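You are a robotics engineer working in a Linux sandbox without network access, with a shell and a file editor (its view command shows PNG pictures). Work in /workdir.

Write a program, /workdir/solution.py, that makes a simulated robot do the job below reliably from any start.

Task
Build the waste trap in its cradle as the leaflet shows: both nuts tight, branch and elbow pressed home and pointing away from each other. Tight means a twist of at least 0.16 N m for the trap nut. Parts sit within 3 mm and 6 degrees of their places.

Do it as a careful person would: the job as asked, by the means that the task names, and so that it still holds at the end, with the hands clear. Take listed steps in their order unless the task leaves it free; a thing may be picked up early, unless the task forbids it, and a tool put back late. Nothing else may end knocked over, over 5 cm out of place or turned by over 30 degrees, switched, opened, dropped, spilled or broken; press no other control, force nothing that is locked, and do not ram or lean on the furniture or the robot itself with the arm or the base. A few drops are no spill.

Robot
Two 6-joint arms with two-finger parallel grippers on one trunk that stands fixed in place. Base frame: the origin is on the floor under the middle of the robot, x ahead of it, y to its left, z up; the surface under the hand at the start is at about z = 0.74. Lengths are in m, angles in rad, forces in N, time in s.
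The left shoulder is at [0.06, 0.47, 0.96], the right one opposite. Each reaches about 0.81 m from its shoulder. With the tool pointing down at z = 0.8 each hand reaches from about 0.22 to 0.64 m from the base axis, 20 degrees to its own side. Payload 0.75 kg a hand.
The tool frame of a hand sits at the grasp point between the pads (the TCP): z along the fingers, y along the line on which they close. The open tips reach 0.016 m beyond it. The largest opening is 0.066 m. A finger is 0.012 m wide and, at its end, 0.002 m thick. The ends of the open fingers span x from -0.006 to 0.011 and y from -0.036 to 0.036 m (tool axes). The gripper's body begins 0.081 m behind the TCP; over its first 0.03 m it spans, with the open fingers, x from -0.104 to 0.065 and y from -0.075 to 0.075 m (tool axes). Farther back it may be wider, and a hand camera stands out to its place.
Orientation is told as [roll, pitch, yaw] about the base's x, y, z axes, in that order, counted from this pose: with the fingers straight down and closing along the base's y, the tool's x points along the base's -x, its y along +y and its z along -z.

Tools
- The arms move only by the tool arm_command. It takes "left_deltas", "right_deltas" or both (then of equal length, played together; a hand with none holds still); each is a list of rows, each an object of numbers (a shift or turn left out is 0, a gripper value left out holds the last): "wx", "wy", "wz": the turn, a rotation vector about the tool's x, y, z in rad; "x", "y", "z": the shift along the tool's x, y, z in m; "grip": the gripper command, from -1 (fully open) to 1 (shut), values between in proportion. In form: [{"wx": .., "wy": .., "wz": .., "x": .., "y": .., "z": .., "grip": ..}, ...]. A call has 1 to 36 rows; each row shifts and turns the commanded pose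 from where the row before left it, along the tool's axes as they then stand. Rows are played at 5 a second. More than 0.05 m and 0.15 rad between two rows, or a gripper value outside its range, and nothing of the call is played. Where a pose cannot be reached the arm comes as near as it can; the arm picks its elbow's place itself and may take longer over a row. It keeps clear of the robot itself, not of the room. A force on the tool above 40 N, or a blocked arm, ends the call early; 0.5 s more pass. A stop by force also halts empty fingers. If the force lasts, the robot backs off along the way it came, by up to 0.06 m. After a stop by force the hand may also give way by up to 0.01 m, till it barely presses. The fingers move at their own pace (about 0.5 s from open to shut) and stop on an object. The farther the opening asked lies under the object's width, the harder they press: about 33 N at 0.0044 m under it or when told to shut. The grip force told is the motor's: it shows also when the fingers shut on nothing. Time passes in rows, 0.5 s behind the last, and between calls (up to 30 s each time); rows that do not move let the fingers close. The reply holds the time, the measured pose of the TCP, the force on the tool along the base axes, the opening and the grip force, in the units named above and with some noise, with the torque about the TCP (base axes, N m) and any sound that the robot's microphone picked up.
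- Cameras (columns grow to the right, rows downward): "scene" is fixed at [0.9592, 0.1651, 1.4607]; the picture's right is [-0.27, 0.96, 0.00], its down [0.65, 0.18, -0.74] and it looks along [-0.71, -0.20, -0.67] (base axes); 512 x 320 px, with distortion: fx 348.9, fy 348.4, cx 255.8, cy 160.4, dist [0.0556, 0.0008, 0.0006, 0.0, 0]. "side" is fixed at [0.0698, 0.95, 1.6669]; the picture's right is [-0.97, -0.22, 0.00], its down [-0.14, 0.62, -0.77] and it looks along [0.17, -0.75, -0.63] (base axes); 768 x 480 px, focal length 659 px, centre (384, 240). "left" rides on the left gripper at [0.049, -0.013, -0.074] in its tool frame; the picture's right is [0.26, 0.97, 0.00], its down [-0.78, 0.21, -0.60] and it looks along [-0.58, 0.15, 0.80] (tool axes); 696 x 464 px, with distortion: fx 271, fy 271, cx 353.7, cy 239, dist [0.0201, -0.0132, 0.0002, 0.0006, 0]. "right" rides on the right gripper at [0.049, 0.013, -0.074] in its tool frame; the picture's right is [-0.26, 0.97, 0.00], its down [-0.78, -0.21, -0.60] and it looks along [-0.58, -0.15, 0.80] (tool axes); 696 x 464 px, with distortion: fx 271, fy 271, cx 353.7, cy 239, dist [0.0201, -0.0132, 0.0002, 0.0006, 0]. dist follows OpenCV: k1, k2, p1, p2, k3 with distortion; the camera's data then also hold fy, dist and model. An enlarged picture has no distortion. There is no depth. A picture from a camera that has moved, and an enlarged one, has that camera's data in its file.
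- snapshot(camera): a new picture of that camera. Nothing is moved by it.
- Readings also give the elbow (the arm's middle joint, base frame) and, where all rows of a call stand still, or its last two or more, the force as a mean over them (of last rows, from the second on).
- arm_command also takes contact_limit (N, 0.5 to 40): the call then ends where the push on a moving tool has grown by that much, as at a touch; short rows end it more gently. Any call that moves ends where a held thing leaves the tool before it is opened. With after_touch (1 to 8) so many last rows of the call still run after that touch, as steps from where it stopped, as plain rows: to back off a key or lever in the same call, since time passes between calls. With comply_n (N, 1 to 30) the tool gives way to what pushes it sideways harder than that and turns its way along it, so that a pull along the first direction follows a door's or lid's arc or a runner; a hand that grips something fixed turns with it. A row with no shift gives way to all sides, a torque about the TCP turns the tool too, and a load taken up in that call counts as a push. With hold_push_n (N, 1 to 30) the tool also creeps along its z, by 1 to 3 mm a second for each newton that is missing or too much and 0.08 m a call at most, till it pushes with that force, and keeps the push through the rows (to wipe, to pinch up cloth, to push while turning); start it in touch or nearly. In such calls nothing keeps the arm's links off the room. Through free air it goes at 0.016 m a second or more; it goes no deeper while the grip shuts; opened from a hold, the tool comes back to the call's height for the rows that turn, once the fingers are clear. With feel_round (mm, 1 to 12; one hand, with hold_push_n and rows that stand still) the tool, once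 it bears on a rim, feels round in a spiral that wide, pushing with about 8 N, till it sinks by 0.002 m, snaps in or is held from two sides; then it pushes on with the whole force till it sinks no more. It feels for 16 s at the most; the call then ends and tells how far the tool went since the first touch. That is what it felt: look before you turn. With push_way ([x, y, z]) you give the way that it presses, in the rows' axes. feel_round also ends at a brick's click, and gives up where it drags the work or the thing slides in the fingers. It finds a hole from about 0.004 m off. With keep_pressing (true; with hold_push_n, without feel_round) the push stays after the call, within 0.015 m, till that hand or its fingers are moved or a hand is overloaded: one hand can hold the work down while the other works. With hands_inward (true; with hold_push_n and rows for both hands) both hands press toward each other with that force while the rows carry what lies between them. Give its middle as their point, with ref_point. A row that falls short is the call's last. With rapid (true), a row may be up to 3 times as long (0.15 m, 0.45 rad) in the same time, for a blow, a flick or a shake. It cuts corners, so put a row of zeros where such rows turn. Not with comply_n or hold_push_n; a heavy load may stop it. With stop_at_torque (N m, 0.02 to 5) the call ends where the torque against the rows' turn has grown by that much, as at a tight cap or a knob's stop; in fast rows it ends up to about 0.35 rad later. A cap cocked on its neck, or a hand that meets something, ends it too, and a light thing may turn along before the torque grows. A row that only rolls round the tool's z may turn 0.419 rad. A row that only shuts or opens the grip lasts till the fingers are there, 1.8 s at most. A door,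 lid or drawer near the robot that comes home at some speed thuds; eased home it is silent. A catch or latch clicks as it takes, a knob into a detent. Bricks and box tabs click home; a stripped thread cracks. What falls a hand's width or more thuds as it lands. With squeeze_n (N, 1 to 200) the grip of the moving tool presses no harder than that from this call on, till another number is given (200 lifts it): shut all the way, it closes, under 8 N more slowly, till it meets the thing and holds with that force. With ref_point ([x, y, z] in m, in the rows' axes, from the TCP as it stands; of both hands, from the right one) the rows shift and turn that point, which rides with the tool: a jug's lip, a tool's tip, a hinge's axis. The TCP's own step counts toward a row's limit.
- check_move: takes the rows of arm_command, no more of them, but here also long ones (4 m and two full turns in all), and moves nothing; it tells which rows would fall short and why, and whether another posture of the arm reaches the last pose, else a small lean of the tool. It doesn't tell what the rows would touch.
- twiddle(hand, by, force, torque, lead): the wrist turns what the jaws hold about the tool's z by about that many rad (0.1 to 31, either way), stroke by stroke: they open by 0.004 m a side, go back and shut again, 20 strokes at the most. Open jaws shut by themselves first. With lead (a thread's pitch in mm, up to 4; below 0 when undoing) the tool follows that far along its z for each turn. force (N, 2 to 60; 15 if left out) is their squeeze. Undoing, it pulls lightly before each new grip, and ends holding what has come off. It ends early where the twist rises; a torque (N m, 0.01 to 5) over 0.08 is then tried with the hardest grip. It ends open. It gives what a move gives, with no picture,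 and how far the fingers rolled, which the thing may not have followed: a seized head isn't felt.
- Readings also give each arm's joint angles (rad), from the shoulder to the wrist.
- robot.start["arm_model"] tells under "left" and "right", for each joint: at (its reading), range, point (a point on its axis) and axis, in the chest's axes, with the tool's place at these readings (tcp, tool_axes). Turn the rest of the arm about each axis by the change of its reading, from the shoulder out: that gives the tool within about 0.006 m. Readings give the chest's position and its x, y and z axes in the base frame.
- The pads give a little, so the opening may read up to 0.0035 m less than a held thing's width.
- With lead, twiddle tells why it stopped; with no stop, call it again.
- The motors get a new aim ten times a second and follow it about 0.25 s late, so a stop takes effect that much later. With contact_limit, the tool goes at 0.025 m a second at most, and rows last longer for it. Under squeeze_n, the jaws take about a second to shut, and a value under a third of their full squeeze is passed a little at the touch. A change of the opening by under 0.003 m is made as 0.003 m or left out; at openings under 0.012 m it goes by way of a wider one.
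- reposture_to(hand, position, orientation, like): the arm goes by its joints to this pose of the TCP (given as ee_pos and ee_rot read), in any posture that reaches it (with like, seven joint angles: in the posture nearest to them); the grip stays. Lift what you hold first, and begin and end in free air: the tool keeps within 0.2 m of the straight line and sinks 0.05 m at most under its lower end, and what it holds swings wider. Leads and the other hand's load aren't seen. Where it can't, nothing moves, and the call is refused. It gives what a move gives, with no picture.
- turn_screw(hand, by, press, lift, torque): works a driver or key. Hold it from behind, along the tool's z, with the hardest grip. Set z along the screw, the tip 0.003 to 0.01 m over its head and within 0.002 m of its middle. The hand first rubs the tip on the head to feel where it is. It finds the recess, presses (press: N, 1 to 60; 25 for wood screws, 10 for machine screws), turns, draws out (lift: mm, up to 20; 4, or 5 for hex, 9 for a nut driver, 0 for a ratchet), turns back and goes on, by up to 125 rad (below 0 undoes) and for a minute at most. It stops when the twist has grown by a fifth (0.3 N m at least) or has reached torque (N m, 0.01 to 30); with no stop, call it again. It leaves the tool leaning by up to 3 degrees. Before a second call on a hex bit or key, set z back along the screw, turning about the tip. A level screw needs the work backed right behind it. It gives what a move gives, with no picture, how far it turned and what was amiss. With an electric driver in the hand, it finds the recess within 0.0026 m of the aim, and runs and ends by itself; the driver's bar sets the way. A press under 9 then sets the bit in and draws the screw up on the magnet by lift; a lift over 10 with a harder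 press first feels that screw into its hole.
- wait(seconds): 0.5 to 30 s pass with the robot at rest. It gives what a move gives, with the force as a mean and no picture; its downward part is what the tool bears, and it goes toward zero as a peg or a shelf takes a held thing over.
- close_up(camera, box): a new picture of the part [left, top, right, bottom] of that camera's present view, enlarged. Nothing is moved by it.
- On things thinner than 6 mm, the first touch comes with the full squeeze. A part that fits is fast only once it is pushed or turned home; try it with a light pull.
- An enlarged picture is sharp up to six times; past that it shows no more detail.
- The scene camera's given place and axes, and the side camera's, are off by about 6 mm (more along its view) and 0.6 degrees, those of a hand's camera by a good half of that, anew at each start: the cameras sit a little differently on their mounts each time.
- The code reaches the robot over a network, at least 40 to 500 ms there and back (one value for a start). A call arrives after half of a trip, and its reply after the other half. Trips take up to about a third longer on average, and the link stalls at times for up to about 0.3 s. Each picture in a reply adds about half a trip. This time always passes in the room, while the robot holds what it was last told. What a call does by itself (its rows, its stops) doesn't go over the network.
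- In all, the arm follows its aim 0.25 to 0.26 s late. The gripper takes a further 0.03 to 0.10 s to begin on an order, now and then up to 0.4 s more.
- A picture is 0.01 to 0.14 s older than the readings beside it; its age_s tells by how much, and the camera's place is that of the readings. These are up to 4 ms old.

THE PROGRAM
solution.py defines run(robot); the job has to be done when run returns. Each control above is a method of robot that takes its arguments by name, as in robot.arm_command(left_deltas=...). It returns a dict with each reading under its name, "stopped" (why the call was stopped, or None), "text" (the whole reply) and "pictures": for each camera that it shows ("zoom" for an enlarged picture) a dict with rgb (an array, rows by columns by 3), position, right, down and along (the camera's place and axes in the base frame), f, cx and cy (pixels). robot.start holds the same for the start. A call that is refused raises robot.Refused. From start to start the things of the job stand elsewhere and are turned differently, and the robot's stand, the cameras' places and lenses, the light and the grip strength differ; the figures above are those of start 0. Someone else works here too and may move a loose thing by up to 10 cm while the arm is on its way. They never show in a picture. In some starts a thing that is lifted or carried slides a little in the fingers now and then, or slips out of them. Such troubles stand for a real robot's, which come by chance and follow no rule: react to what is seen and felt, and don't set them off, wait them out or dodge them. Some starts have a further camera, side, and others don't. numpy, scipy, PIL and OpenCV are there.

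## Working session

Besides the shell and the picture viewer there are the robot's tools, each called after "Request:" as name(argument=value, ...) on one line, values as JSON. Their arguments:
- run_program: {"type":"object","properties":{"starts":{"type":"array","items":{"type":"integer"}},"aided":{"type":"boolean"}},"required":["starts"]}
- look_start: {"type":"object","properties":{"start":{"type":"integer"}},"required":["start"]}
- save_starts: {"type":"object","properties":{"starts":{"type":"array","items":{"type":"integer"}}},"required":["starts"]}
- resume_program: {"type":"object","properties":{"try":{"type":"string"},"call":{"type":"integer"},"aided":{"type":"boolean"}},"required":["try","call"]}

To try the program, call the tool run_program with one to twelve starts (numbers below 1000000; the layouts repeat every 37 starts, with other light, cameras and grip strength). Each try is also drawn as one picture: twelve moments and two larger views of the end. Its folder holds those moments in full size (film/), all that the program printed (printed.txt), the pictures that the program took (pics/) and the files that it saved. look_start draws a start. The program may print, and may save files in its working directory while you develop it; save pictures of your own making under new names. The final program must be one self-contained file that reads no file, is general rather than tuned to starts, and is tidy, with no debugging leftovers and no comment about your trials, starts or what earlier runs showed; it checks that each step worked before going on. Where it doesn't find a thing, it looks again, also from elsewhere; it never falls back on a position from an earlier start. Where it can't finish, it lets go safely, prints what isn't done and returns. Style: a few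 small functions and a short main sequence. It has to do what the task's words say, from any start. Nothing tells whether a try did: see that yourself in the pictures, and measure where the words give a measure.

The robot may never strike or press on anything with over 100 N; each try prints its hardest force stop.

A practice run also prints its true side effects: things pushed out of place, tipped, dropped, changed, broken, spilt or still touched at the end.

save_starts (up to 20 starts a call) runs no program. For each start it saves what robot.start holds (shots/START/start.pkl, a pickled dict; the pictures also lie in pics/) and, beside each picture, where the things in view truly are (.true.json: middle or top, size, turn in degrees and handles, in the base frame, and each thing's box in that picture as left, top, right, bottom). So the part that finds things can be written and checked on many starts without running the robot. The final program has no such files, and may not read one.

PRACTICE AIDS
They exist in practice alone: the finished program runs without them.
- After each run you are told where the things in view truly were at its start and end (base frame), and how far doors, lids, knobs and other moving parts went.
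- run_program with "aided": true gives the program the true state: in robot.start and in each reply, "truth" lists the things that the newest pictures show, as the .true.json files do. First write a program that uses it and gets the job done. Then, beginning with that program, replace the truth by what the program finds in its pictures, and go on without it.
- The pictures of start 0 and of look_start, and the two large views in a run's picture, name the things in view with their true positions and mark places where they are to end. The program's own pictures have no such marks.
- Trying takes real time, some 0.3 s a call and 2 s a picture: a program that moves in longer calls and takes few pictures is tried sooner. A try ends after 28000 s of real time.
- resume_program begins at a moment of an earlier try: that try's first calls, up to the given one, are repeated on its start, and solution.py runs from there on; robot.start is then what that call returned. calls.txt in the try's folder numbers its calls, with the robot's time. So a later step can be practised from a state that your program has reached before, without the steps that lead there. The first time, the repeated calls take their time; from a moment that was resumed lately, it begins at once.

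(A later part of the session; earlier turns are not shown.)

```bash
cd /workdir; cat src/30_kinematics.py src/40_arm.py src/50_bench.py
```

```text
# ---------------------------------------------------------------- kinematics

TOOL_DOWN = pose(np.diag([-1., 1., -1.]))
FLANGE = pose(np.c_[-Z, Y, X])
MOVING = [0, 1, 3, 4, 5, 6]


class Kinematics:
    """Joint angles are: swing, shoulder and elbow pitch, forearm roll, wrist pitch, tool roll."""

    def __init__(self, model, chest):
        point = np.array(model["point"])[MOVING] + chest
        tool = pose(Rotation.from_matrix(np.transpose(model["tool_axes"])).as_matrix(), np.add(model["tcp"], chest))
        self.shoulder = point[1]
        self.upper, self.fore, self.hand = norm(np.diff([*point[[1, 2, 4]], tool[:3, 3]], axis=0), axis=1)
        q = self.solve(tool)[0]
        self.sign = np.sign((self.jacobian(q)[3:].T * np.array(model["axis"])[MOVING]).sum(1))
        self.zero = np.array(model["at"])[MOVING] - self.sign * q
        self.limits = np.sort((np.array(model["range"])[MOVING].T - self.zero) * self.sign, axis=0)

    def links(self, q):
        """Frames of the six joints and of the tool."""
        frames, T = [], shift(self.shoulder)
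        for i, (axis, length) in enumerate(zip((Z, Y, Y, X, Y, X), (0, self.upper, self.fore, 0, 0, self.hand))):
            frames.append(T @ turn(axis, q[..., i]))
            T = frames[-1] @ shift(X * length)
        return frames + [T @ FLANGE]

    def tool(self, q):
        return self.links(q)[-1]

    def jacobian(self, q):
        *frames, tool = self.links(q)
        axes = np.array([T[:3, k] for T, k in zip(frames, (2, 1, 1, 0, 1, 0))])
        return np.c_[np.cross(axes, tool[:3, 3] - np.array(frames)[:, :3, 3]), axes].T

    def solve(self, T, wrist=1):
        """Joint angles for tool poses, with the wrist bent down (1) or up (-1), and the reach to spare."""
        w = T[..., :3, 3] - self.hand * T[..., :3, 2] - self.shoulder
        d = norm(w, axis=-1)
        elbow = np.arccos(np.clip((d * d - self.upper ** 2 - self.fore ** 2) / (2 * self.upper * self.fore), -1, 1))
        lift = np.arctan2(self.fore * np.sin(elbow), self.upper + self.fore * np.cos(elbow))
        heading, dip = np.arctan2(w[..., 1], w[..., 0]), -np.arcsin(w[..., 2] / d) - lift
        W = inv(turn(Z, heading) @ turn(Y, dip + elbow)) @ T @ inv(FLANGE)
        q = [heading, dip, elbow, np.arctan2(wrist * W[..., 1, 0], -wrist * W[..., 2, 0]),
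             wrist * np.arccos(np.clip(W[..., 0, 0], -1, 1)), np.arctan2(wrist * W[..., 0, 1], wrist * W[..., 0, 2])]
        return np.stack(q, -1), self.upper + self.fore - d

    def ease(self, T, wrist=1):
        """How freely the arm reaches tool poses: 0 at its limits, 1 and more with room to spare."""
        q, spare = self.solve(T, wrist)
        room = np.minimum(q - self.limits[0], self.limits[1] - q)
        bend = wrist * q[..., 4] - .2
        return np.min([spare / .025, room[..., 1] / .1, room[..., 2:].min(-1) / .25, bend / .25], axis=0)

# ---------------------------------------------------------------- one arm

TICK = 1.6e-3
OPEN = .066
LEAD = np.array([[2, -4, 3, 2, 2, 3], [-2, -40, -9, -2, -6, -3]]) * 1e-3
LEAD_SPREAD = np.array([3, 18, 6, 4, 5, 6]) * 1e-3
FINGER = np.array([(16, 0, 8.5, 2), (-6, -4, 13.5, 9.5), (-48, -24, 26, 22), (-81, -24, 26, 22)]) * MM
HOUSING = [((-35, -75, -135), (35, 75, -81)), ((-108, -25, -150), (-35, 25, -85)),
           ((33, -33, -100), (66, 33, -60)), ((-40, -40, -260), (40, 40, -135))]


def finger_points(gap, heights, spread=0):
    """Points along the edges of both fingers, in the tool frame."""
    low, high, thick = (np.interp(heights, FINGER[::-1, 0], column[::-1]) for column in FINGER.T[1:])
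    points = np.vstack([np.c_[x, gap / 2 + y, heights] for x in (low - spread, (low + high) / 2, high + spread)
                        for y in (0 * thick - spread, thick + spread)])
    return np.array([points, points * [1, -1, 1]])


def box_points(low, high, step=20):
    grid = np.stack(np.meshgrid(*[np.linspace(a, b, (b - a) // step + 2) for a, b in zip(low, high)]), -1)
    return grid[((grid == low) | (grid == high)).any(-1)] * MM


def hand_points(gap):
    fingers = finger_points(gap, np.array([16, 8, 0, -10, -22, -35, -48, -64]) * MM)
    return np.vstack([*fingers, *(box_points(*box) for box in HOUSING)])


class Arm:
    """Moves an arm exactly in spite of its soft joints, and takes pictures with its camera."""

    def __init__(self, robot, name):
        self.robot, self.name = robot, name
        self.kin = Kinematics(robot.start["arm_model"][name], robot.start["chest position"])
        self.note(robot.start)
        picture = robot.start["pictures"][name]
        axes = np.transpose([picture[key] for key in ("right", "down", "along")])
        self.mount = inv(self.kin.tool(self.q)) @ pose(Rotation.from_matrix(axes).as_matrix(), picture["position"])
        self.lens = {key: picture[key] for key in ("f", "cx", "cy", "rgb")}
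        self.tint = np.percentile(blueness(picture["rgb"])[picture["rgb"][..., 1] > 50], 20)
        self.lead, self.bias = LEAD.copy(), np.zeros(6)
        self.aim, self.nudged, self.load = self.q, None, None

    def note(self, reply):
        self.q = (np.array(reply[self.name + "_joint angles"])[MOVING] - self.kin.zero) * self.kin.sign
        self.gap = reply[self.name + "_finger_gap"]
        self.reply = reply

    @property
    def wrist(self):
        return 1 if self.q[4] >= 0 else -1

    @property
    def tool(self):
        return self.kin.tool(self.q + self.bias)

    def joints(self, T, wrist=None):
        return self.kin.solve(T, wrist or self.wrist)[0] - self.bias

    def leading(self, start, q):
        """The aim that brings the joints from start to q against their friction."""
        return q + self.lead.mean(0) + np.sign(np.round((q - start) / TICK)) * (self.lead[0] - self.lead[1]) / 2

    def course(self, start, q):
        """The joint angles passed in a jump: each joint sticks till its aim leads enough."""
        aims = np.linspace(start, self.leading(start, q), int(np.abs(q - start).max() / .03) + 4)
        return np.clip(start, aims - self.lead[0], aims - self.lead[1])

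    def reposture(self, aim):
        """Tells whether the robot takes the arm to an aim by its joints."""
        T, like = self.kin.tool(aim), np.insert(aim * self.kin.sign + self.kin.zero, 2, 0)
        angles = Rotation.from_matrix((T @ TOOL_DOWN)[:3, :3]).as_euler("xyz")
        try:
            self.note(self.robot.reposture_to(hand=self.name, position=T[:3, 3].tolist(), orientation=angles.tolist(),
                                              like=like.tolist()))
        except self.robot.Refused:
            log('REFUSED', sys.exc_info()[1], self.q, aim)  #D
            return False
        self.aim = self.q if self.reply["stopped"] else aim
        return True

    def jump(self, q):
        """Goes to joint angles by the joints."""
        aim = self.leading(self.q, q)
        if not (self.reposture(aim) or self.play([aim])) or self.reply["stopped"]:
            log('JUMP', self.q, q, self.reply["stopped"])  #D
            raise Trouble(f"the {self.name} arm is stopped on its way")

    def play(self, aims, **options):
        """Commands a series of joint angles. Tells whether all of them were played."""
        steps = []
        for a, b in zip([self.aim, *aims], aims):
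            tools = self.kin.tool(np.linspace(a, b, 9))
            count = max(norm(np.diff(tools[:, :3, 3], axis=0), axis=1).max() / .04,
                        norm(rotvec(inv(tools[:-1]) @ tools[1:]), axis=1).max() / .13)
            steps += list(np.linspace(a, b, int(8 * count) + 2)[1:])
        for first in range(0, len(steps), 36):
            poses = self.kin.tool(np.array([self.aim, *steps[first:first + 36]]))
            rows = [dict(zip(("x", "y", "z", "wx", "wy", "wz"), map(float, [*T[:3, 3], *rotvec(T)])))
                    for T in inv(poses[:-1]) @ poses[1:]]
            self.command(rows, **options)
            self.aim = steps[first + len(rows) - 1]
            if self.reply["stopped"] or "out of reach" in self.reply["text"]:
                log('STOP', self.reply['stopped'], [l for l in self.reply['text'].split('\n') if not l.startswith(('left_', 'right_', 'chest', 't:'))])  #D
                self.relax()
                return False
        return True

    def command(self, rows, **options):
        try:
            self.note(self.robot.arm_command(**{self.name + "_deltas": rows}, **options))
        except self.robot.Refused as refusal:
            raise Trouble(f"the {self.name} arm refuses: {refusal}")

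    def relax(self):
        """Aims at where the arm is, which ends any push."""
        reply = self.reply
        if not self.reposture(self.leading(self.q, self.q)):
            self.aim = self.q
        self.reply = reply

    def push(self, force, rows=12, **options):
        """Pushes straight down with a force."""
        self.command([{}] * rows, hold_push_n=force, push_way=(-self.tool[2, :3]).tolist(), **options)

    def glide(self, path, free=True, **options):
        """Follows joint angles, leading each joint by what friction holds back. Free moves tell how much."""
        before = last = self.q
        lead, way, aims = self.aim - self.q, np.zeros(6, int), []
        for q in np.unwrap([self.q, *path], axis=0)[1:]:
            moves = np.abs(q - last) > .6 * TICK
            way, last = np.where(moves, np.sign(q - last), way), np.where(moves, q, last)
            lead = np.where(way > 0, self.lead[0], np.where(way < 0, self.lead[1], lead))
            aims.append(last + lead)
        done = self.play(aims + aims[-1:], **options)
        if done and free:
            lead, ways = self.aim - self.q, np.array([way > 0, way < 0])
            slid = (self.q - before) * way > 5 * TICK
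            self.lead += .7 * (lead - self.lead) * (ways & (slid | ((lead - self.lead) * way > 0)))
            self.lead = np.clip(self.lead, LEAD - LEAD_SPREAD, LEAD + LEAD_SPREAD)
        return done

    def line(self, T, pace=.012):
        """Joint angles along the straight way to a tool pose."""
        start = self.tool
        way, veer = T[:3, 3] - start[:3, 3], rotvec(T @ inv(start))
        count = int(max(norm(way), .15 * norm(veer)) / pace) + 1
        parts = np.arange(1, count + 1) / count
        turned = turn(veer, parts * norm(veer))[:, :3, :3] @ start[:3, :3]
        return self.joints(pose(turned, start[:3, 3] + parts[:, None] * way))

    def nudge(self, T, point):
        """A small move toward a pose, exact for a point on the load. The sticky shoulder stays still."""
        change, J = T @ inv(self.tool), self.kin.jacobian(self.q + self.bias)
        J[:3] += np.cross(J[3:].T, point - self.tool[:3, 3]).T
        weights = np.array([1, 1, .6, .04, .04, .04])
        miss = np.r_[apply(change, point) - point, rotvec(change)]
        step = np.linalg.lstsq(weights[:, None] * J * [1, 0, 1, 1, 1, 1], weights * miss)[0]
        slack = self.q + self.lead.mean(0)
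        aim = step + np.where((np.abs(step) > TICK) & ((self.aim - slack) * step < 0), slack, self.aim)
        if self.aim is not self.nudged:
            aim[1] = slack[1]
        self.play([aim, aim])
        self.nudged = self.aim

    def grip(self, gap, **options):
        self.command([{"grip": float(np.clip(1 - 2 * gap / OPEN, -1, 1))}, {}], **options)

    def look(self, points=None, margin=.02, box=None):
        """An enlarged picture that shows the points, or else the box or the camera's whole view."""
        whole = np.array(self.lens["rgb"].shape[1::-1], float)
        if points is not None:
            lens = View(self.lens, self.tool @ self.mount)
            pixels, border = lens.project(points).clip(0, whole), margin * lens.scale(np.mean(points, 0))
            size = whole * np.clip(((np.ptp(pixels, axis=0) + 2 * border) / whole).max(), 1 / 6, 1)
            corner = np.clip((pixels.min(0) + pixels.max(0) - size) / 2, 0, whole - size)
            box = (*corner, *(corner + size))
        picture = self.robot.close_up(camera=self.name, box=[int(v) for v in box or (0, 0, *whole)])["pictures"]["zoom"]
        return View(picture, self.tool @ self.mount, self.blind_spots(self.tool, self.gap), self.tint)

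    @staticmethod
    def blind_spots(tool, gap):
        return [apply(tool, finger) for finger in finger_points(gap, [.017, -.006, -.048], 1.2 * MM)]

    def find_fingers(self, views):
        """Corrects the camera's place on the hand from the dark fingers in pictures of equal frame."""
        bright = np.sort([cv2.GaussianBlur(view.rgb.max(2), (0, 0), 1) for view in views], axis=0)[-2]
        dark = bright < .42 * np.percentile(bright, 75)
        depth = ndimage.distance_transform_edt(~dark) - ndimage.distance_transform_edt(dark)
        depth = ndimage.gaussian_filter(depth - .5 * np.sign(depth), 1)
        lines = finger_points(self.gap, np.linspace(.0154, -.006, 8)).reshape(2, 6, 8, 3)
        edges = np.vstack([*lines[:, 0], *lines[:, 5], *lines[:, [2, 2, 2], 0]])
        view = views[0]

        def misfit(offset):
            pixels = view.project(apply(view.at @ inv(self.mount), edges - offset * MM))
            return np.r_[ndimage.map_coordinates(depth, pixels.T[::-1], order=1, mode="nearest"), offset / 4]

        fits = [least_squares(misfit, guess, loss="soft_l1") for guess in 4 * np.r_[np.eye(3), -np.eye(3)]]
        best = min(fits, key=lambda fit: fit.cost)
        self.mount = shift(best.x * MM) @ self.mount
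        log('fingers', best.x, best.cost)  #D


# ---------------------------------------------------------------- the bench and moves across it

TABLE, BOARD, RIM = .74, .758, .863
PLATFORM, SHOULDER = ((-1, -1, 0), (.17, 1, .833)), ((-1, .39, 0), (.14, .55, 1))
FIXTURES = np.array([[(-210, -350, -130), (130, 350, -105)], [(-41, -82, -130), (41, 82, -38)]]
                    + [[(-118, y - 32, -130), (-102, y + 32, -95)] for y in (-150, 150)]
                    + [[(35, y - 15, -130), (65, y + 15, -95)] for y in (-260, -170, 170, 260)]) * MM
PARTS = [LONG_PIPE, SHORT_PIPE, WASHER, WASHER, NUT, NUT, BRANCH, ELBOW]


class Bench:
    """What is known of the work: the bend in its cradle, the loose parts, those built in, and the newest."""

    def __init__(self, robot):
        self.arms = [Arm(robot, name) for name in ("left", "right")]
        self.bend = Thing(BEND, shift([.47, 0, RIM]))
        self.loose, self.built, self.newest, self.tried_grasps = [], [], [], []

    def things(self, *but):
        return [thing for thing in (self.bend, *self.loose, *self.built, *self.newest) if thing not in but]

    def missing(self, *but):
        known = [thing.shape for thing in self.things(*but)]
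        return [shape for shape in dict.fromkeys(PARTS) if known.count(shape) < PARTS.count(shape)]

    def bears(self, thing):
        """Whether a thing lies on the board or on the table."""
        ahead, across, _ = np.abs(apply(inv(self.bend.at), thing.middle))
        return ahead < .24 and across < .46 and TABLE - .012 < thing.skin[:, 2].min() < BOARD + .022

    def around(self, thing, *but):
        """The things that may hide a thing."""
        return [other for other in self.things(thing, *but) if norm(other.middle - thing.middle) < .16]

    def distance(self, points, skip=()):
        """From points to the nearest thing or fixture."""
        local = apply(inv(self.bend.at), points)
        leaflet = np.maximum(.9 * (.19 - local[..., 0] + .5 * (points[..., 2] - TABLE)),
                             np.maximum(np.abs(local[..., 1]) - .3, points[..., 2] - 1.005))
        robot = np.minimum(box_distance(points, *PLATFORM), box_distance(np.abs(points), *SHOULDER))
        d = np.min([points[..., 2] - TABLE, robot, leaflet], axis=0)
        low = points[..., 2] < RIM
        d[low] = np.min([d[low]] + [box_distance(local[low], *box) for box in FIXTURES], axis=0)
        for thing in self.things(*skip):
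            near = ((points - thing.middle) ** 2).sum(-1) < (thing.shape.radius + .04) ** 2
            d[near] = np.minimum(d[near], thing.distance(points[near]))
        return d

    def clearance(self, tools, points, skip=(), slack=0):
        """For tool poses: how far the points that ride on it stay from everything, less some slack for its body."""
        chunks, slack = np.array_split(tools, len(tools) // 400 + 1), slack * (-points[:, 2] / .06).clip(0, 1)
        return np.concatenate([(self.distance(apply(chunk, points), skip) - slack).min(-1) for chunk in chunks])

    def shaded(self, eyes, target, skip=()):
        """For camera places: whether things stand in the way to a point."""
        ways = (eyes - target)[:, None]
        points = target + unit(ways) * np.minimum(np.arange(.045, .16, .01), norm(ways, axis=-1))[..., None]
        return self.distance(points, skip).min(1) < .012

    def travel(self, arm, q):
        """Takes an arm to joint angles on a clear way, after parking the other one."""
        for other in self.arms:
            if other is not arm and not is_parked(other):
                self.steer(other, parking(other))
        self.steer(arm, q)

    def steer(self, arm, q):
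        points = np.vstack([hand_points(arm.gap), *([arm.load.skin] if arm.load else [])])
        routes = []
        for height in (0, .92, .97, 1.02, 1.07, 1.12, 1.17):
            corners = np.array([arm.q, *raised(arm, arm.q, height), *raised(arm, q, height)[::-1], q])
            tools = arm.kin.tool(np.concatenate([arm.course(a, b) for a, b in zip(corners, corners[1:])]) + arm.bias)
            room = self.clearance(tools, points)
            away = norm(tools[:, None, :3, 3] - tools[[0, -1], :3, 3], axis=-1)
            wanted = np.minimum((np.minimum(room[[0, -1]], .01) - .003 + .4 * away).min(1), .035)
            routes.append(((room - wanted).min(), corners))
            if routes[-1][0] >= 0:
                break
        if routes[-1][0] < -.004: log('ROUTE', np.array([r[0] for r in routes]) * 1e3)  #D
        for corner in max(routes, key=lambda route: route[0])[1][1:]:
            arm.jump(corner)

    def nearest_arm(self, point):
        return min(self.arms, key=lambda arm: norm(arm.kin.shoulder - point))

    def viewpoint(self, arm, target, distance, tilt=10, swivel=0, roll=0):
        """Joint angles, near the wished tool angles, from which the camera sees a point past the fingers."""
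        tilts, swivels, ranges = (a.ravel() for a in np.meshgrid(np.arange(-20, 61, 10), np.arange(-60, 61, 20),
                                                                 distance + np.arange(5) * .03))
        way = target - arm.kin.shoulder
        tools = turn(Z, np.arctan2(way[1], way[0]) + swivels * DEG) @ leaning(tilts * DEG) @ turn(Z, roll * DEG)
        ahead = arm.mount[:3, 3] + ranges[:, None] * (arm.mount[:3, :3] @ unit([0, -.35, 1]))
        tools[:, :3, 3] = target - (tools[:, :3, :3] @ ahead[..., None])[..., 0]
        fault = np.abs(tilts - tilt) / 10 + np.abs(swivels - swivel) / 20 + (ranges - distance) / .03
        fault += 100 * np.maximum(.8 - arm.kin.ease(tools), 0)
        fault += 6 * self.shaded(apply(tools, arm.mount[:3, 3]), target)
        fault += 2000 * np.maximum(.03 - self.clearance(tools, hand_points(OPEN)), 0)
        return arm.joints(tools[fault.argmin()], 1)


def leaning(tilt):
    """The tool pointing down and, by the tilt, ahead."""
    return turn(Y, -tilt) @ TOOL_DOWN


def parking(arm):
    return arm.joints(shift(arm.kin.shoulder + [.27, 0, .12]) @ TOOL_DOWN, 1)


def is_parked(arm):
    return np.abs(arm.aim - parking(arm)).max() < .1


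def raised(arm, q, height):
    """Joint angles on the way up to a height: straight up, and drawn in where the reach ends."""
    T, wrist = arm.kin.tool(q + arm.bias), 1 if q[4] >= 0 else -1
    rise = height - T[2, 3]
    if rise < .02:
        return []
    inward = unit((arm.kin.shoulder - T[:3, 3]) * [1, 1, 0])
    tools = shift(rise * Z + np.arange(0, .2, .01)[:, None] * inward) @ T
    above = arm.joints(tools[(arm.kin.solve(tools, wrist)[1] > .015).argmax()], wrist)
    return [np.clip(above, *(arm.kin.limits + [[.05], [-.05]]))]
```

```bash
cd /workdir; cat src/60_finding.py src/70_planning.py
```

```text
# ---------------------------------------------------------------- finding the parts

ANY_TURN = pose(Rotation.random(5000, random_state=0).as_matrix())
WIDE, FINGERTIPS = (90, 0, 606, 344), (155, 80, 551, 344)  # parts of a hand camera's view
BEND_BELLY = box_points((-22, -60, -70), (22, 60, -38))


def resting(view, shape, point, floor, turns):
    """Poses of a shape that rests at a height with its middle in line with a point."""
    heights = floor - ((shape.skin[::4] - shape.middle) @ turns[:, 2, :3].T).min(0)
    return shift(view.ground(view.project(point), heights)) @ turns @ shift(-shape.middle)


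def outline_guesses(view, shape, point, floor, blob):
    """The resting poses whose outlines agree best with a blob."""
    poses = resting(view, shape, point, floor, ANY_TURN if shape in (BRANCH, ELBOW) else ANY_TURN[:1500])
    facing = shift(view.eye) @ swing(Z, point - view.eye)
    cell = 4 * MM / norm(point - view.eye)
    local = apply(inv(facing) @ poses, shape.skin)
    u, v = np.moveaxis(np.int32(local[..., :2] / local[..., 2:] / cell + 18).clip(0, 35), -1, 0)
    outlines = np.zeros((len(poses), 36, 36), bool)
    outlines[np.arange(len(poses))[:, None], u, v] = True
    outlines = np.float32(ndimage.binary_closing(outlines, np.ones((1, 2, 2)))).reshape(len(poses), -1)
    moves, cells = np.mgrid[-4:5, -4:5].reshape(2, -1).T, np.mgrid[-17.5:18, -17.5:18].reshape(2, -1).T
    rays = np.insert((moves[:, None] + cells) * cell, 2, 1, axis=-1)
    seen = np.float32(view.sample(blob, apply(facing, rays)))
    shared = outlines @ seen.T
    overlap = shared / (outlines.sum(1)[:, None] + seen.sum(1) - shared)
    return [Thing(shape, shift(facing[:3, :2] @ moves[overlap[i].argmax()] * 4 * MM) @ poses[i])
            for i in np.argsort(-overlap.max(1))[:60]]


def identify(bench, view, point, red):
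    """Which part makes the blob at a point, and how it lies."""
    def rated(thing, score):
        covered = (view.cover(thing) & blob).sum() / max(blob.sum(), 1)
        return thing, score * min(covered / .85, 1) * min(view.share(thing, known) / .8, 1) * bench.bears(thing)

    found, known = blobs(bench, view, red), bench.things()
    if not found:
        return None
    point, blob = min(found, key=lambda blob: norm(blob[0] - point))
    off_board = box_distance(apply(inv(bench.bend.at), point)[:2], *FIXTURES[0, :, :2])
    floor = np.interp(off_board, (-.03, .02), (BOARD, TABLE))
    for lying in (False, True):
        results = []
        for shape in [shape for shape in bench.missing(*bench.loose) if (shape is WASHER) == red]:
            if lying:
                guesses = best_of([result for guess in outline_guesses(view, shape, point, floor, blob)
                                   for result in view.slide(guess, .006, known, (-.12, 0, .12))], 10)
            else:
                guesses = view.slide(Thing(shape, resting(view, shape, point, floor, np.eye(4)[None])[0]), .06, known)
                guesses += [result for guess, _ in guesses for result in view.slide(guess, .02, known)]
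            results += [rated(*view.refine(guess, known)) for guess, _ in guesses]
        for thing, _ in best_of(results, 4 if lying else 1):
            results.append(rated(*view.orient(view.track(thing, known)[0], known)))
        for thing, score in best_of(results, 1):
            log('identify', lying, point, [(NAMES[t.shape], round(c, 2)) for t, c in best_of(results, 4)])  #D
            if score > (.55 if lying else .63):
                return thing
    return None


def blobs(bench, view, red):
    """Pale or red patches over the table that nothing known explains: their places and pixels."""
    pixels = np.dstack(np.meshgrid(*map(np.arange, view.free.shape[::-1])))
    ground = view.ground(pixels, BOARD)
    ahead, across, _ = np.moveaxis(apply(inv(bench.bend.at), ground), -1, 0)
    area = ((ground - view.eye) @ view.at[:3, 2] / view.f) ** 2
    mask = np.uint8(view.red if red else view.pale) & (np.abs(across) < .47) & (ahead > -.26)
    mask &= view.ground(pixels, PLATFORM[1][2])[..., 0] > PLATFORM[1][0] + .008
    labels = cv2.connectedComponents(mask)[1]
    beyond, cut = (np.bincount(labels.ravel(), weights.ravel())[labels] for weights in (
        area * (ahead > .2), 1 - cv2.erode(view.free, np.ones((3, 3)))))
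    mask &= ~((beyond > np.where(cut > 0, 5e-4, 6e-3)) & (ahead > .14))
    cv2.fillConvexPoly(mask, view.hull(apply(bench.bend.at, BEND_BELLY)), 0)
    for thing in bench.things():
        mask &= 1 - view.cover(thing, 3 * MM)
    count, labels = cv2.connectedComponents(mask if red else cv2.morphologyEx(mask, cv2.MORPH_OPEN, np.ones((3, 3))))
    sizes = np.bincount(labels.ravel(), area.ravel(), count)
    return [(view.ground(pixels[labels == i].mean(0), BOARD + .025), np.uint8(labels == i))
            for i in 1 + np.argsort(-sizes[1:]) if sizes[i] > (1.5e-4 if red else 5e-4)]


def relook(bench, arm, thing, span=.03):
    """Corrects a thing's pose from a new picture. Tells whether it is there, or None if it is hidden."""
    view, others = arm.look(thing.skin, span * .7 + .006), bench.around(thing)
    if view.share(thing, others) < .3:
        return None
    seen, score = view.track(thing, others, span)
    if span > .025 and bench.bears(thing):
        seen, score = view.orient(seen, others)
    there = is_real(view, seen, score) and bool(bench.bears(seen) or not bench.bears(thing))
    log('relook', NAMES[thing.shape], there, '%.2f' % score, (seen.middle - thing.middle) * 1e3, seen.middle * 1e3); draw(view, [seen], 'relook')  #D
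    if there:
        thing.at = steadied(seen, thing.at)
    return there


def follow(bench, arm):
    """Tells whether the trap is seen. If the loose board has slid, all that is known is shifted along with it."""
    trap = Thing(joined(bench.bend, *bench.built), bench.bend.at)
    others = bench.newest + ([Thing(arm.load.shape, arm.tool @ arm.load.at)] if arm.load else [])
    for span in (.03, .1):
        view = arm.look(trap.skin, span)
        guesses = view.slide(trap, span, others)
        places = [view.ground(view.project(guess.middle), trap.middle[2]) for guess, _ in guesses]
        seen, score = best_of([view.fit(Thing(trap.shape, shift(place - trap.middle) @ trap.at), others,
                                        ROUGH[:5], (.02, .006)) for place in [trap.middle, *places]], 1)[0]
        moved, turned = seen.middle - trap.middle, rotvec(seen.at @ inv(trap.at))
        log('FOLLOW %.2f' % score, moved * 1e3, turned / DEG); draw(view, [seen], 'follow')  #D
        if score > .5 and abs(moved[2]) < .006:
            for thing in bench.things() if norm(moved[:2]) > .004 else ():
                thing.at = shift(moved * [1, 1, 0]) @ about(trap.middle, turn(Z, turned[2])) @ thing.at
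            return True
    return False


def steadied(thing, before):
    """A fitted pose, set upright if it nearly is, and without a turn that leaves the shape the same."""
    axis = thing.at[:3, 2]
    if thing.shape in (LONG_PIPE, SHORT_PIPE, WASHER) and axis @ [-.3, 0, 1] < 0:
        axis = -axis
    R = thing.at if thing.shape in (BRANCH, ELBOW) else before
    R = swing(R[:3, 2], Z if angle_between(axis, Z) < 4 * DEG else axis) @ pose(R[:3, :3])
    return shift(thing.middle) @ R @ shift(-thing.shape.middle)


def is_real(view, thing, score):
    """Whether a fit is good and has its shape's colour."""
    pixels = (view.cover(thing) & view.free) > 0
    coloured = view.red if thing.shape is WASHER else view.paleness > .35
    return bool(score > .45 and pixels.any() and coloured[pixels].mean() > .1)


def inspect(bench, spot, distance, swivel=0):
    """Looks at a spot, forgets the parts that have left it, and makes out new ones. Returns the doubtful places."""
    arm, doubts = bench.nearest_arm(spot), []
    arm.grip(OPEN)
    bench.travel(arm, bench.viewpoint(arm, spot, distance, 0, swivel))
    for thing in list(bench.loose):
        if norm(thing.middle - spot) < .1 and relook(bench, arm, thing) is False:
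            bench.loose.remove(thing)
    if not bench.missing():
        return doubts
    view = arm.look(box=WIDE)
    draw(view, bench.things(), 'wide')  #D
    for red in (True, False):
        for point, _ in blobs(bench, view, red):
            if norm(point - spot) < .16 and any((shape is WASHER) == red for shape in bench.missing()):
                zoom = arm.look(point + .06 * np.r_[np.eye(3), -np.eye(3)], .015)
                thing = identify(bench, zoom, point, red)
                draw(zoom, [thing] if thing else [], 'ident')  #D
                if not thing:
                    doubts.append(point)
                elif all(other.distance(thing.skin).min() > -.002 or norm(other.middle - thing.middle) > .035
                         for other in bench.things()):
                    bench.loose.append(thing)
    return doubts


def survey(bench, start, enough):
    """Looks over the bench, outward from a point and then from other sides, till enough is known."""
    for swivel, distance in ((0, .3), (40, .24), (-40, .24)):
        queue, spot = [apply(bench.bend.at, [x, y, -.085]) for x in (-.14, -.02, .1) for y in (-.3, -.1, .1, .3)], start
        while queue and not enough():
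            spot = queue.pop(int(np.argmin([norm((other - spot) * [1, 2, 1]) for other in queue])))
            for point in inspect(bench, spot, distance, swivel):
                if not enough() and all(thing.distance(point) > .02 for thing in bench.things()):
                    inspect(bench, point, .2, -swivel)


def locate(bench, shape, near, suits):
    """A loose part of a shape, freshly seen. Of two, both must be found; one that lies on the work goes first."""
    for _ in range(3):
        survey(bench, near, lambda: shape not in bench.missing())
        loose = [thing for thing in bench.loose if thing.shape is shape]
        if shape in bench.missing() or not loose:
            break
        thing = min(loose, key=lambda thing: (bench.bears(thing), not suits(thing), norm(thing.middle - near)))
        inspect(bench, thing.middle, .2)
        if thing in bench.loose:
            return thing
        near = thing.middle
    raise Trouble("it is nowhere to be seen")


def find_bend(bench):
    """Finds the bend in wide pictures of the bench, roughly. A glimpse of it tells where to look next."""
    spots = [np.array([x, y, .82]) for x in (.47, .4, .55) for y in (.07, -.07, .2, -.2)]
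    for _ in range(len(spots) - 1):
        spot = spots.pop(0)
        arm = bench.nearest_arm(spot)
        bench.travel(arm, bench.viewpoint(arm, spot, .33))
        view = arm.look(box=WIDE)
        guesses = [result for x in np.arange(.34, .68, .08) for y in np.arange(-.28, .3, .08) for result in
                   view.slide(Thing(BEND, shift([x, y, RIM])), .045, spins=(-.3, -.15, 0, .15, .3))]
        for guess, _ in best_of(guesses, 4):
            view = arm.look(guess.skin, .04)
            seen, score = view.track(guess)
            log('find bend', score, view.share(seen), seen.at[:3, 3]); draw(view, [seen], 'bend')  #D
            if score > .62 and seen.at[2, 2] > .98 and abs(seen.at[2, 3] - RIM) < .03:
                if view.share(seen) > .7:
                    bench.bend.at = shift([*seen.at[:2, 3], RIM]) @ turn(Z, np.arctan(seen.at[1, 0] / seen.at[0, 0]))
                    return
                if norm(seen.middle - spot) > .03 and norm(seen.middle - spots[0]) > .03:
                    spots.insert(0, seen.middle)
    raise Trouble("the bend is nowhere to be seen")


def calibrate(bench):
    """Finds the offsets of the joints and the true place of the bend. Tells on which side its blue band is."""
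    sights, blue = [], np.zeros(2)
    for arm in bench.arms:
        backdrops = []
        for distance, tilt, swivel, roll in ((.24, 0, 0, 0), (.17, 30, 40, 0), (.17, 10, 0, 90), (.17, 10, 0, -90),
                                             (.17, 30, -40, 0), (.15, 20, 0, 0)):
            bench.travel(arm, bench.viewpoint(arm, bench.bend.middle, distance, tilt, swivel, roll))
            backdrops.append(arm.look(box=FINGERTIPS))
            view = arm.look(bench.bend.skin, .03)
            seen, score = view.track(bench.bend, span=.04)
            log('bend', score, (seen.at[:3, 3] - bench.bend.at[:3, 3]) * 1e3)  #D
            if score > .62:
                sights.append((arm, arm.q, inv(view.at) @ seen.at))
                adjust(bench, sights)
                for i, y in enumerate((.045, -.045)):
                    band = apply(seen.at, [0, y, -.025])
                    blue[i] += view.sample(view.paleness, band + .024 * unit((view.eye - band) * [1, 1, 0]))
        arm.find_fingers(backdrops)
    log('blue', blue)  #D
    if len(sights) < 6:
        raise Trouble("the bend can't be seen well enough")
    adjust(bench, sights)
    return 1 if blue[0] > blue[1] else -1


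def adjust(bench, sights):
    """Sets the joint offsets and the bend's pose that agree best with all sights of it."""
    def misfit(x):
        bias, bend = dict(zip(bench.arms, x[:12].reshape(2, 6))), shift(x[12:15]) @ turn(Z, x[15])
        errors = np.array([inv(bend) @ arm.kin.tool(q + bias[arm]) @ arm.mount @ seen for arm, q, seen in sights])
        return np.r_[errors[:, :3, 3].ravel() / MM, rotvec(errors).ravel() / (.5 * DEG),
                     x[:12] / np.tile([.015, .008, .012, .04, .025, .04], 2), (x[14] - RIM) / .002]

    x = np.r_[np.zeros(12), bench.bend.at[:3, 3], 0]
    x = least_squares(misfit, x, loss="soft_l1", x_scale=.01).x
    if len(sights) > 10: log('calib', x * 1e3, np.sqrt(np.mean(misfit(x) ** 2)))  #D
    bench.arms[0].bias, bench.arms[1].bias = x[:12].reshape(2, 6)
    bench.bend.at = shift(x[12:15]) @ turn(Z, x[15])


# ---------------------------------------------------------------- choosing a grasp

# A part meets its base at the point `mouth` (in the base's frame) in the pose `rest`. From there it slides
# down by `depth`, and is then screwed or pressed down by `home`.
Seat = collections.namedtuple("Seat", "base mouth depth home rest", defaults=[0, np.eye(4)])
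# A grasp is the tool's pose in the part's frame; `swing` is how far it can turn the part.
Grasp = collections.namedtuple("Grasp", "arm at width wrist cost swing", defaults=[1, 0, 0])
CRAMPED = 20  # the cost of a way on which the hand may brush something

AROUND = turn(Z, np.arange(0, 360, 15) * DEG)
BACK = shift(-.045 * Z)
SPARE = .016
PAD, TIP = np.array([[3, 0, 5], [4, 0, 16]]) * MM
STATIONS = {  # round stretches that the pads can hold: middle, axis, diameter, turns about the axis
    LONG_PIPE: [((0, 0, 84), Z, 40, AROUND), ((0, 0, 62), Z, 40, AROUND)], SHORT_PIPE: [((0, 0, 53), Z, 40, AROUND)],
    WASHER: [], NUT: [((0, 0, 15), Z, 56, AROUND)],
    BRANCH: [((0, 0, 12), Z, 50, AROUND), ((0, 0, 32), Z, 46, AROUND), ((0, 0, 57), Z, 52, AROUND)],
    ELBOW: [((0, 0, 12), Z, 50, AROUND), ((35, 0, 46), X, 48, AROUND), ((3, 0, 33), Z, 45, AROUND[::12]),
            ((8, 0, 38), Z, 45, AROUND[::12])]}
WALLS = {WASHER: [(22.2, 3.7, 3.6)], NUT: [(23.5, 17, 7.2)]}  # walls to pinch: radius, the tips' height, thickness
STEM = apply(AROUND[::2, None], [[.02, 0, -.006], [.02, 0, -.018]]).reshape(-1, 3)  # a pipe just under a part
LIP = apply(AROUND, [.0255, 0, .001])


def opening(width):
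    return min(width + SPARE, OPEN)


def tips_at(point, tilts):
    """Leaning tool poses that have the fingertips' lowest corner at a point."""
    return shift(point) @ leaning(tilts) @ shift(-TIP - np.outer(np.tanh(4 * tilts), X) * 2.5 * MM)


@functools.cache
def grasps(shape):
    """For each width at which a part can be held: the tool poses for it, in the part's frame."""
    families = []
    for middle, axis, width, turns in STATIONS[shape]:
        tools = (shift(np.multiply(middle, MM)) @ swing(Z, axis) @ turns[:, None]
                 @ leaning(np.arange(-180, 180, 7.5) * DEG) @ shift(-PAD)).reshape(-1, 4, 4)
        families.append((width * MM, tools[shape.distance(apply(tools, hand_points((width + 2) * MM))).min(1) > 0]))
    for radius, height, thickness in np.multiply(WALLS.get(shape, []), MM):
        pinches = np.concatenate([tips_at([0, y, height], np.arange(-30, 46, 7.5) * DEG) for y in (radius, -radius)])
        families.append((thickness, (AROUND[:, None] @ pinches).reshape(-1, 4, 4)))
    for back in (0, .004, .008, .012, .024, .036):
        families = [(width, tools[shape.distance(apply(tools, hand_points(opening(width)) - back * Z)).min(1) > .0025])
                    for width, tools in families]
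    return families


def pitch(grasp):
    return np.arctan2(-grasp[..., 2, 0], -grasp[..., 2, 2])


def trouble_of(bench, arm, stages, gap, target, skip=(), wrists=(1, -1)):
    """For series of tool poses (stages x options): how awkward each is, and the wrist's better bend."""
    ease = np.array([arm.kin.ease(stages, wrist).min(0) for wrist in wrists])
    cost = np.where(ease.max(0) > .15, 3 * (1 - ease.max(0).clip(0, 1.2) / 1.2) ** 2, np.inf)
    for stage in stages[:2]:
        reached = np.isfinite(cost)
        if reached.any():
            room = bench.clearance(stage[reached], hand_points(gap), skip, slack=.008)
            tightness = ((.012 - room).clip(0) / .009) ** 2 + CRAMPED * (room < -.002)
            cost[reached] += np.where(room > -.01, tightness, np.inf)
    reached = np.isfinite(cost)
    cameras = stages[0][reached] @ arm.mount
    _, down, along = apply(inv(cameras), target).T
    cost[reached] += 1.5 * bench.shaded(cameras[:, :3, 3], target, skip) + 8 * (-down / along - .45).clip(0, .5)
    return cost, np.array(wrists)[ease.argmax(0)]


def blindness_cost(arm, shape, grasp, width):
    """Makes a grasp dearer that is off the socket's axis, or in which the socket's lip or the pipe is hidden."""
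    view = View(arm.lens, grasp @ arm.mount, arm.blind_spots(grasp, width))
    stem, lip = (np.mean((view.sample(view.free, points) > 0) & ~shape.hides(points, view.eye)) for points in (STEM, LIP))
    seen = min(stem, 2 * lip)
    return 5 * max(.5 - seen, 0) + CRAMPED * (seen < .25) + 60 * norm(apply(grasp, PAD)[:2])


def novelty_cost(bench, tools):
    """Makes the grasps dearer that were tried on this part before."""
    return sum(2 * (norm(rotvec(tools @ inv(tried)), axis=1) < 25 * DEG) for tried in bench.tried_grasps)


def placing(bench, arm, grasp, width, seat, skip=()):
    """For grasps: how awkward the best way to the seat is, with the tool's pose at its mouth and the wrist's bend."""
    mouth = apply(seat.base.at, seat.mouth)
    tools = (shift(mouth) @ AROUND[:, None] @ seat.rest @ grasp).reshape(-1, 4, 4)
    depth, skip = (0, (*skip, seat.base)) if width < .005 else (seat.depth, skip)
    deep = shift(-depth * Z) @ tools
    cost, wrist = trouble_of(bench, arm, np.array([deep, deep @ BACK, shift(.02 * Z) @ tools]), opening(width),
                             mouth - depth * Z, skip)
    cost = cost.reshape(len(AROUND), -1) + .5 * (1 - AROUND[:, :1, 0]) * (not np.allclose(seat.rest[:3, :3], np.eye(3)))
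    best = cost.argmin(0) * len(grasp) + np.arange(len(grasp))
    return cost.min(0), tools[best], wrist[best]


def plan(bench, thing, seat):
    """The arm and grasp that suit both the part where it lies and its seat, if there are any."""
    best, least = None, np.inf
    for arm, (width, poses) in itertools.product(bench.arms, grasps(thing.shape)):
        tools = thing.at @ poses
        cost, wrist = trouble_of(bench, arm, np.array([tools, tools @ BACK, shift(.03 * Z) @ tools]), opening(width),
                                 thing.middle, (thing,))
        cost += .5 * np.hypot(1, pitch(poses) / (20 * DEG) - .6) + .6 * (pitch(poses) < 0) + 3 * (width < .01)
        shut = bench.clearance(tools, np.vstack(finger_points(width, [TIP[2]])), (thing,))
        cost += novelty_cost(bench, tools) + ((.003 - shut).clip(0) / MM) ** 2
        for i in np.flatnonzero(cost < least) if thing.shape in (BRANCH, ELBOW) and seat.depth else ():
            cost[i] += blindness_cost(arm, thing.shape, poses[i], width)
        for batch in np.array_split(np.argsort(cost), len(cost) // 40 + 1):
            chosen = batch[cost[batch] < least]
            total = cost[chosen] + placing(bench, arm, poses[chosen], width, seat, (thing,))[0] if len(chosen) else []
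            if min(total, default=np.inf) < least:
                i, least = chosen[total.argmin()], total.min()
                best = Grasp(arm, poses[i], width, wrist[i], least)
    if best: log('plan', NAMES[thing.shape], best.arm.name, 'cost %.1f' % least, 'pitch %.0f' % (pitch(best.at) / DEG), 'lean %.0f' % (angle_between((thing.at @ best.at)[:3, 2], -Z) / DEG), apply(best.at, PAD) * 1e3, best.wrist)  #D
    return best


def shortfall(thing, seat):
    """How far a part on its base is above its final place."""
    return thing.at[2, 3] - final_place(seat)[2, 3]


def final_place(seat):
    return shift(apply(seat.base.at, seat.mouth) - (seat.depth + seat.home) * Z) @ seat.rest


def swing_plan(bench, thing, seat, angle=0):
    """The grasp from above that turns a part on its base farthest toward an angle, and can take it down."""
    best, parts, down = None, np.linspace(0, 1, int(abs(angle) / (10 * DEG)) + 2), shift(-shortfall(thing, seat) * Z)
    for arm, (width, poses) in itertools.product(bench.arms, grasps(thing.shape)[:len(STATIONS[thing.shape])]):
        poses = poses[(pitch(poses) > -.1) & (poses[:, 2, 2] < -.55) & (np.abs(poses[:, 2, 1]) < .1)]
        tools, pads = thing.at @ turn(Z, parts * angle)[:, None] @ poses, apply(poses, PAD)
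        stages = np.array([down @ tools, [tools[0] @ BACK, *tools[1:]]]).reshape(2, -1, 4, 4)
        cost = trouble_of(bench, arm, stages, opening(width), apply(down, thing.middle), (thing,), (1,))[0]
        cost = cost.reshape(len(parts), -1)
        cost[1:][np.abs(np.diff(arm.joints(tools, 1), axis=0)).max(-1) > .5] = np.inf
        cost = (np.maximum.accumulate(cost) - 4 * np.sqrt(parts)[:, None] + pitch(poses) + 10 * width
                + 60 * norm(pads[:, :2], axis=1) - 6 * pads[:, 2] + .3 * novelty_cost(bench, tools[0]))[1:]
        if cost.size and cost.min() < (best.cost if best else np.inf):
            step, i = np.unravel_index(cost.argmin(), cost.shape)
            best = Grasp(arm, poses[i], width, 1, cost.min(), parts[step + 1] * angle)
    if best: log('swing', NAMES[thing.shape], best.arm.name, '%.0f of %.0f' % (best.swing / DEG, angle / DEG), 'pitch %.0f' % (pitch(best.at) / DEG), '%.1f' % best.cost, apply(best.at, PAD) * 1e3)  #D
    return best


def poke_plan(bench, base, height, gap, drop, rider):
    """The way for both fingertips down along a part from a height; one is to meet the rider's high side."""
    poses = (AROUND[:, None] @ tips_at(height * Z, np.arange(0, 46, 7.5) * DEG)).reshape(-1, 4, 4)
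    tools, best = base.at @ poses, None
    for arm in bench.arms:
        stages = np.array([shift(-drop * Z) @ tools, tools, tools @ BACK])
        cost = trouble_of(bench, arm, stages, gap, rider.middle, (base, rider), (1,))[0]
        cost += 2 * pitch(poses) - 5 * np.abs(tools[:, :3, 1] @ rider.at[:3, 2])
        if cost.min() < (best.cost if best else np.inf):
            best = Grasp(arm, poses[cost.argmin()], gap - SPARE, 1, cost.min())
    if best: log('poke', best.arm.name, 'pitch %.0f' % (pitch(best.at) / DEG), '%.1f' % best.cost)  #D
    return best


def spare_seats(bench, thing):
    """Free places on the board for a part, upright or lying (as it does, unless on its head); the handiest first."""
    spots = np.array([[x, y, BOARD - RIM] for x in np.arange(-.16, .09, .02) for y in np.arange(-.3, .31, .02)])
    places = apply(bench.bend.at, spots)
    room = bench.distance(places[:, None] + apply(AROUND[:, None], [[.025, 0, .007], [.05, 0, .007]]).reshape(-1, 3))
    spots = spots[np.argsort(norm(places[:, :2] - [.33, 0], axis=1) + (room.min(1) < .0065))]
    lying = pose(thing.at[:3, :3]) if abs(thing.at[2, 2]) < .85 else turn(X, np.pi / 2)
    lying = turn(Z, np.pi - np.arctan2(lying[1, 2], lying[0, 2])) @ lying
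    lying = shift([*-apply(lying, thing.shape.middle)[:2], -apply(lying, thing.shape.skin)[:, 2].min()]) @ lying
    return [Seat(bench.bend, spot, 0, 0, rest) for rest in (np.eye(4), lying) for spot in spots[:24:4]]
```

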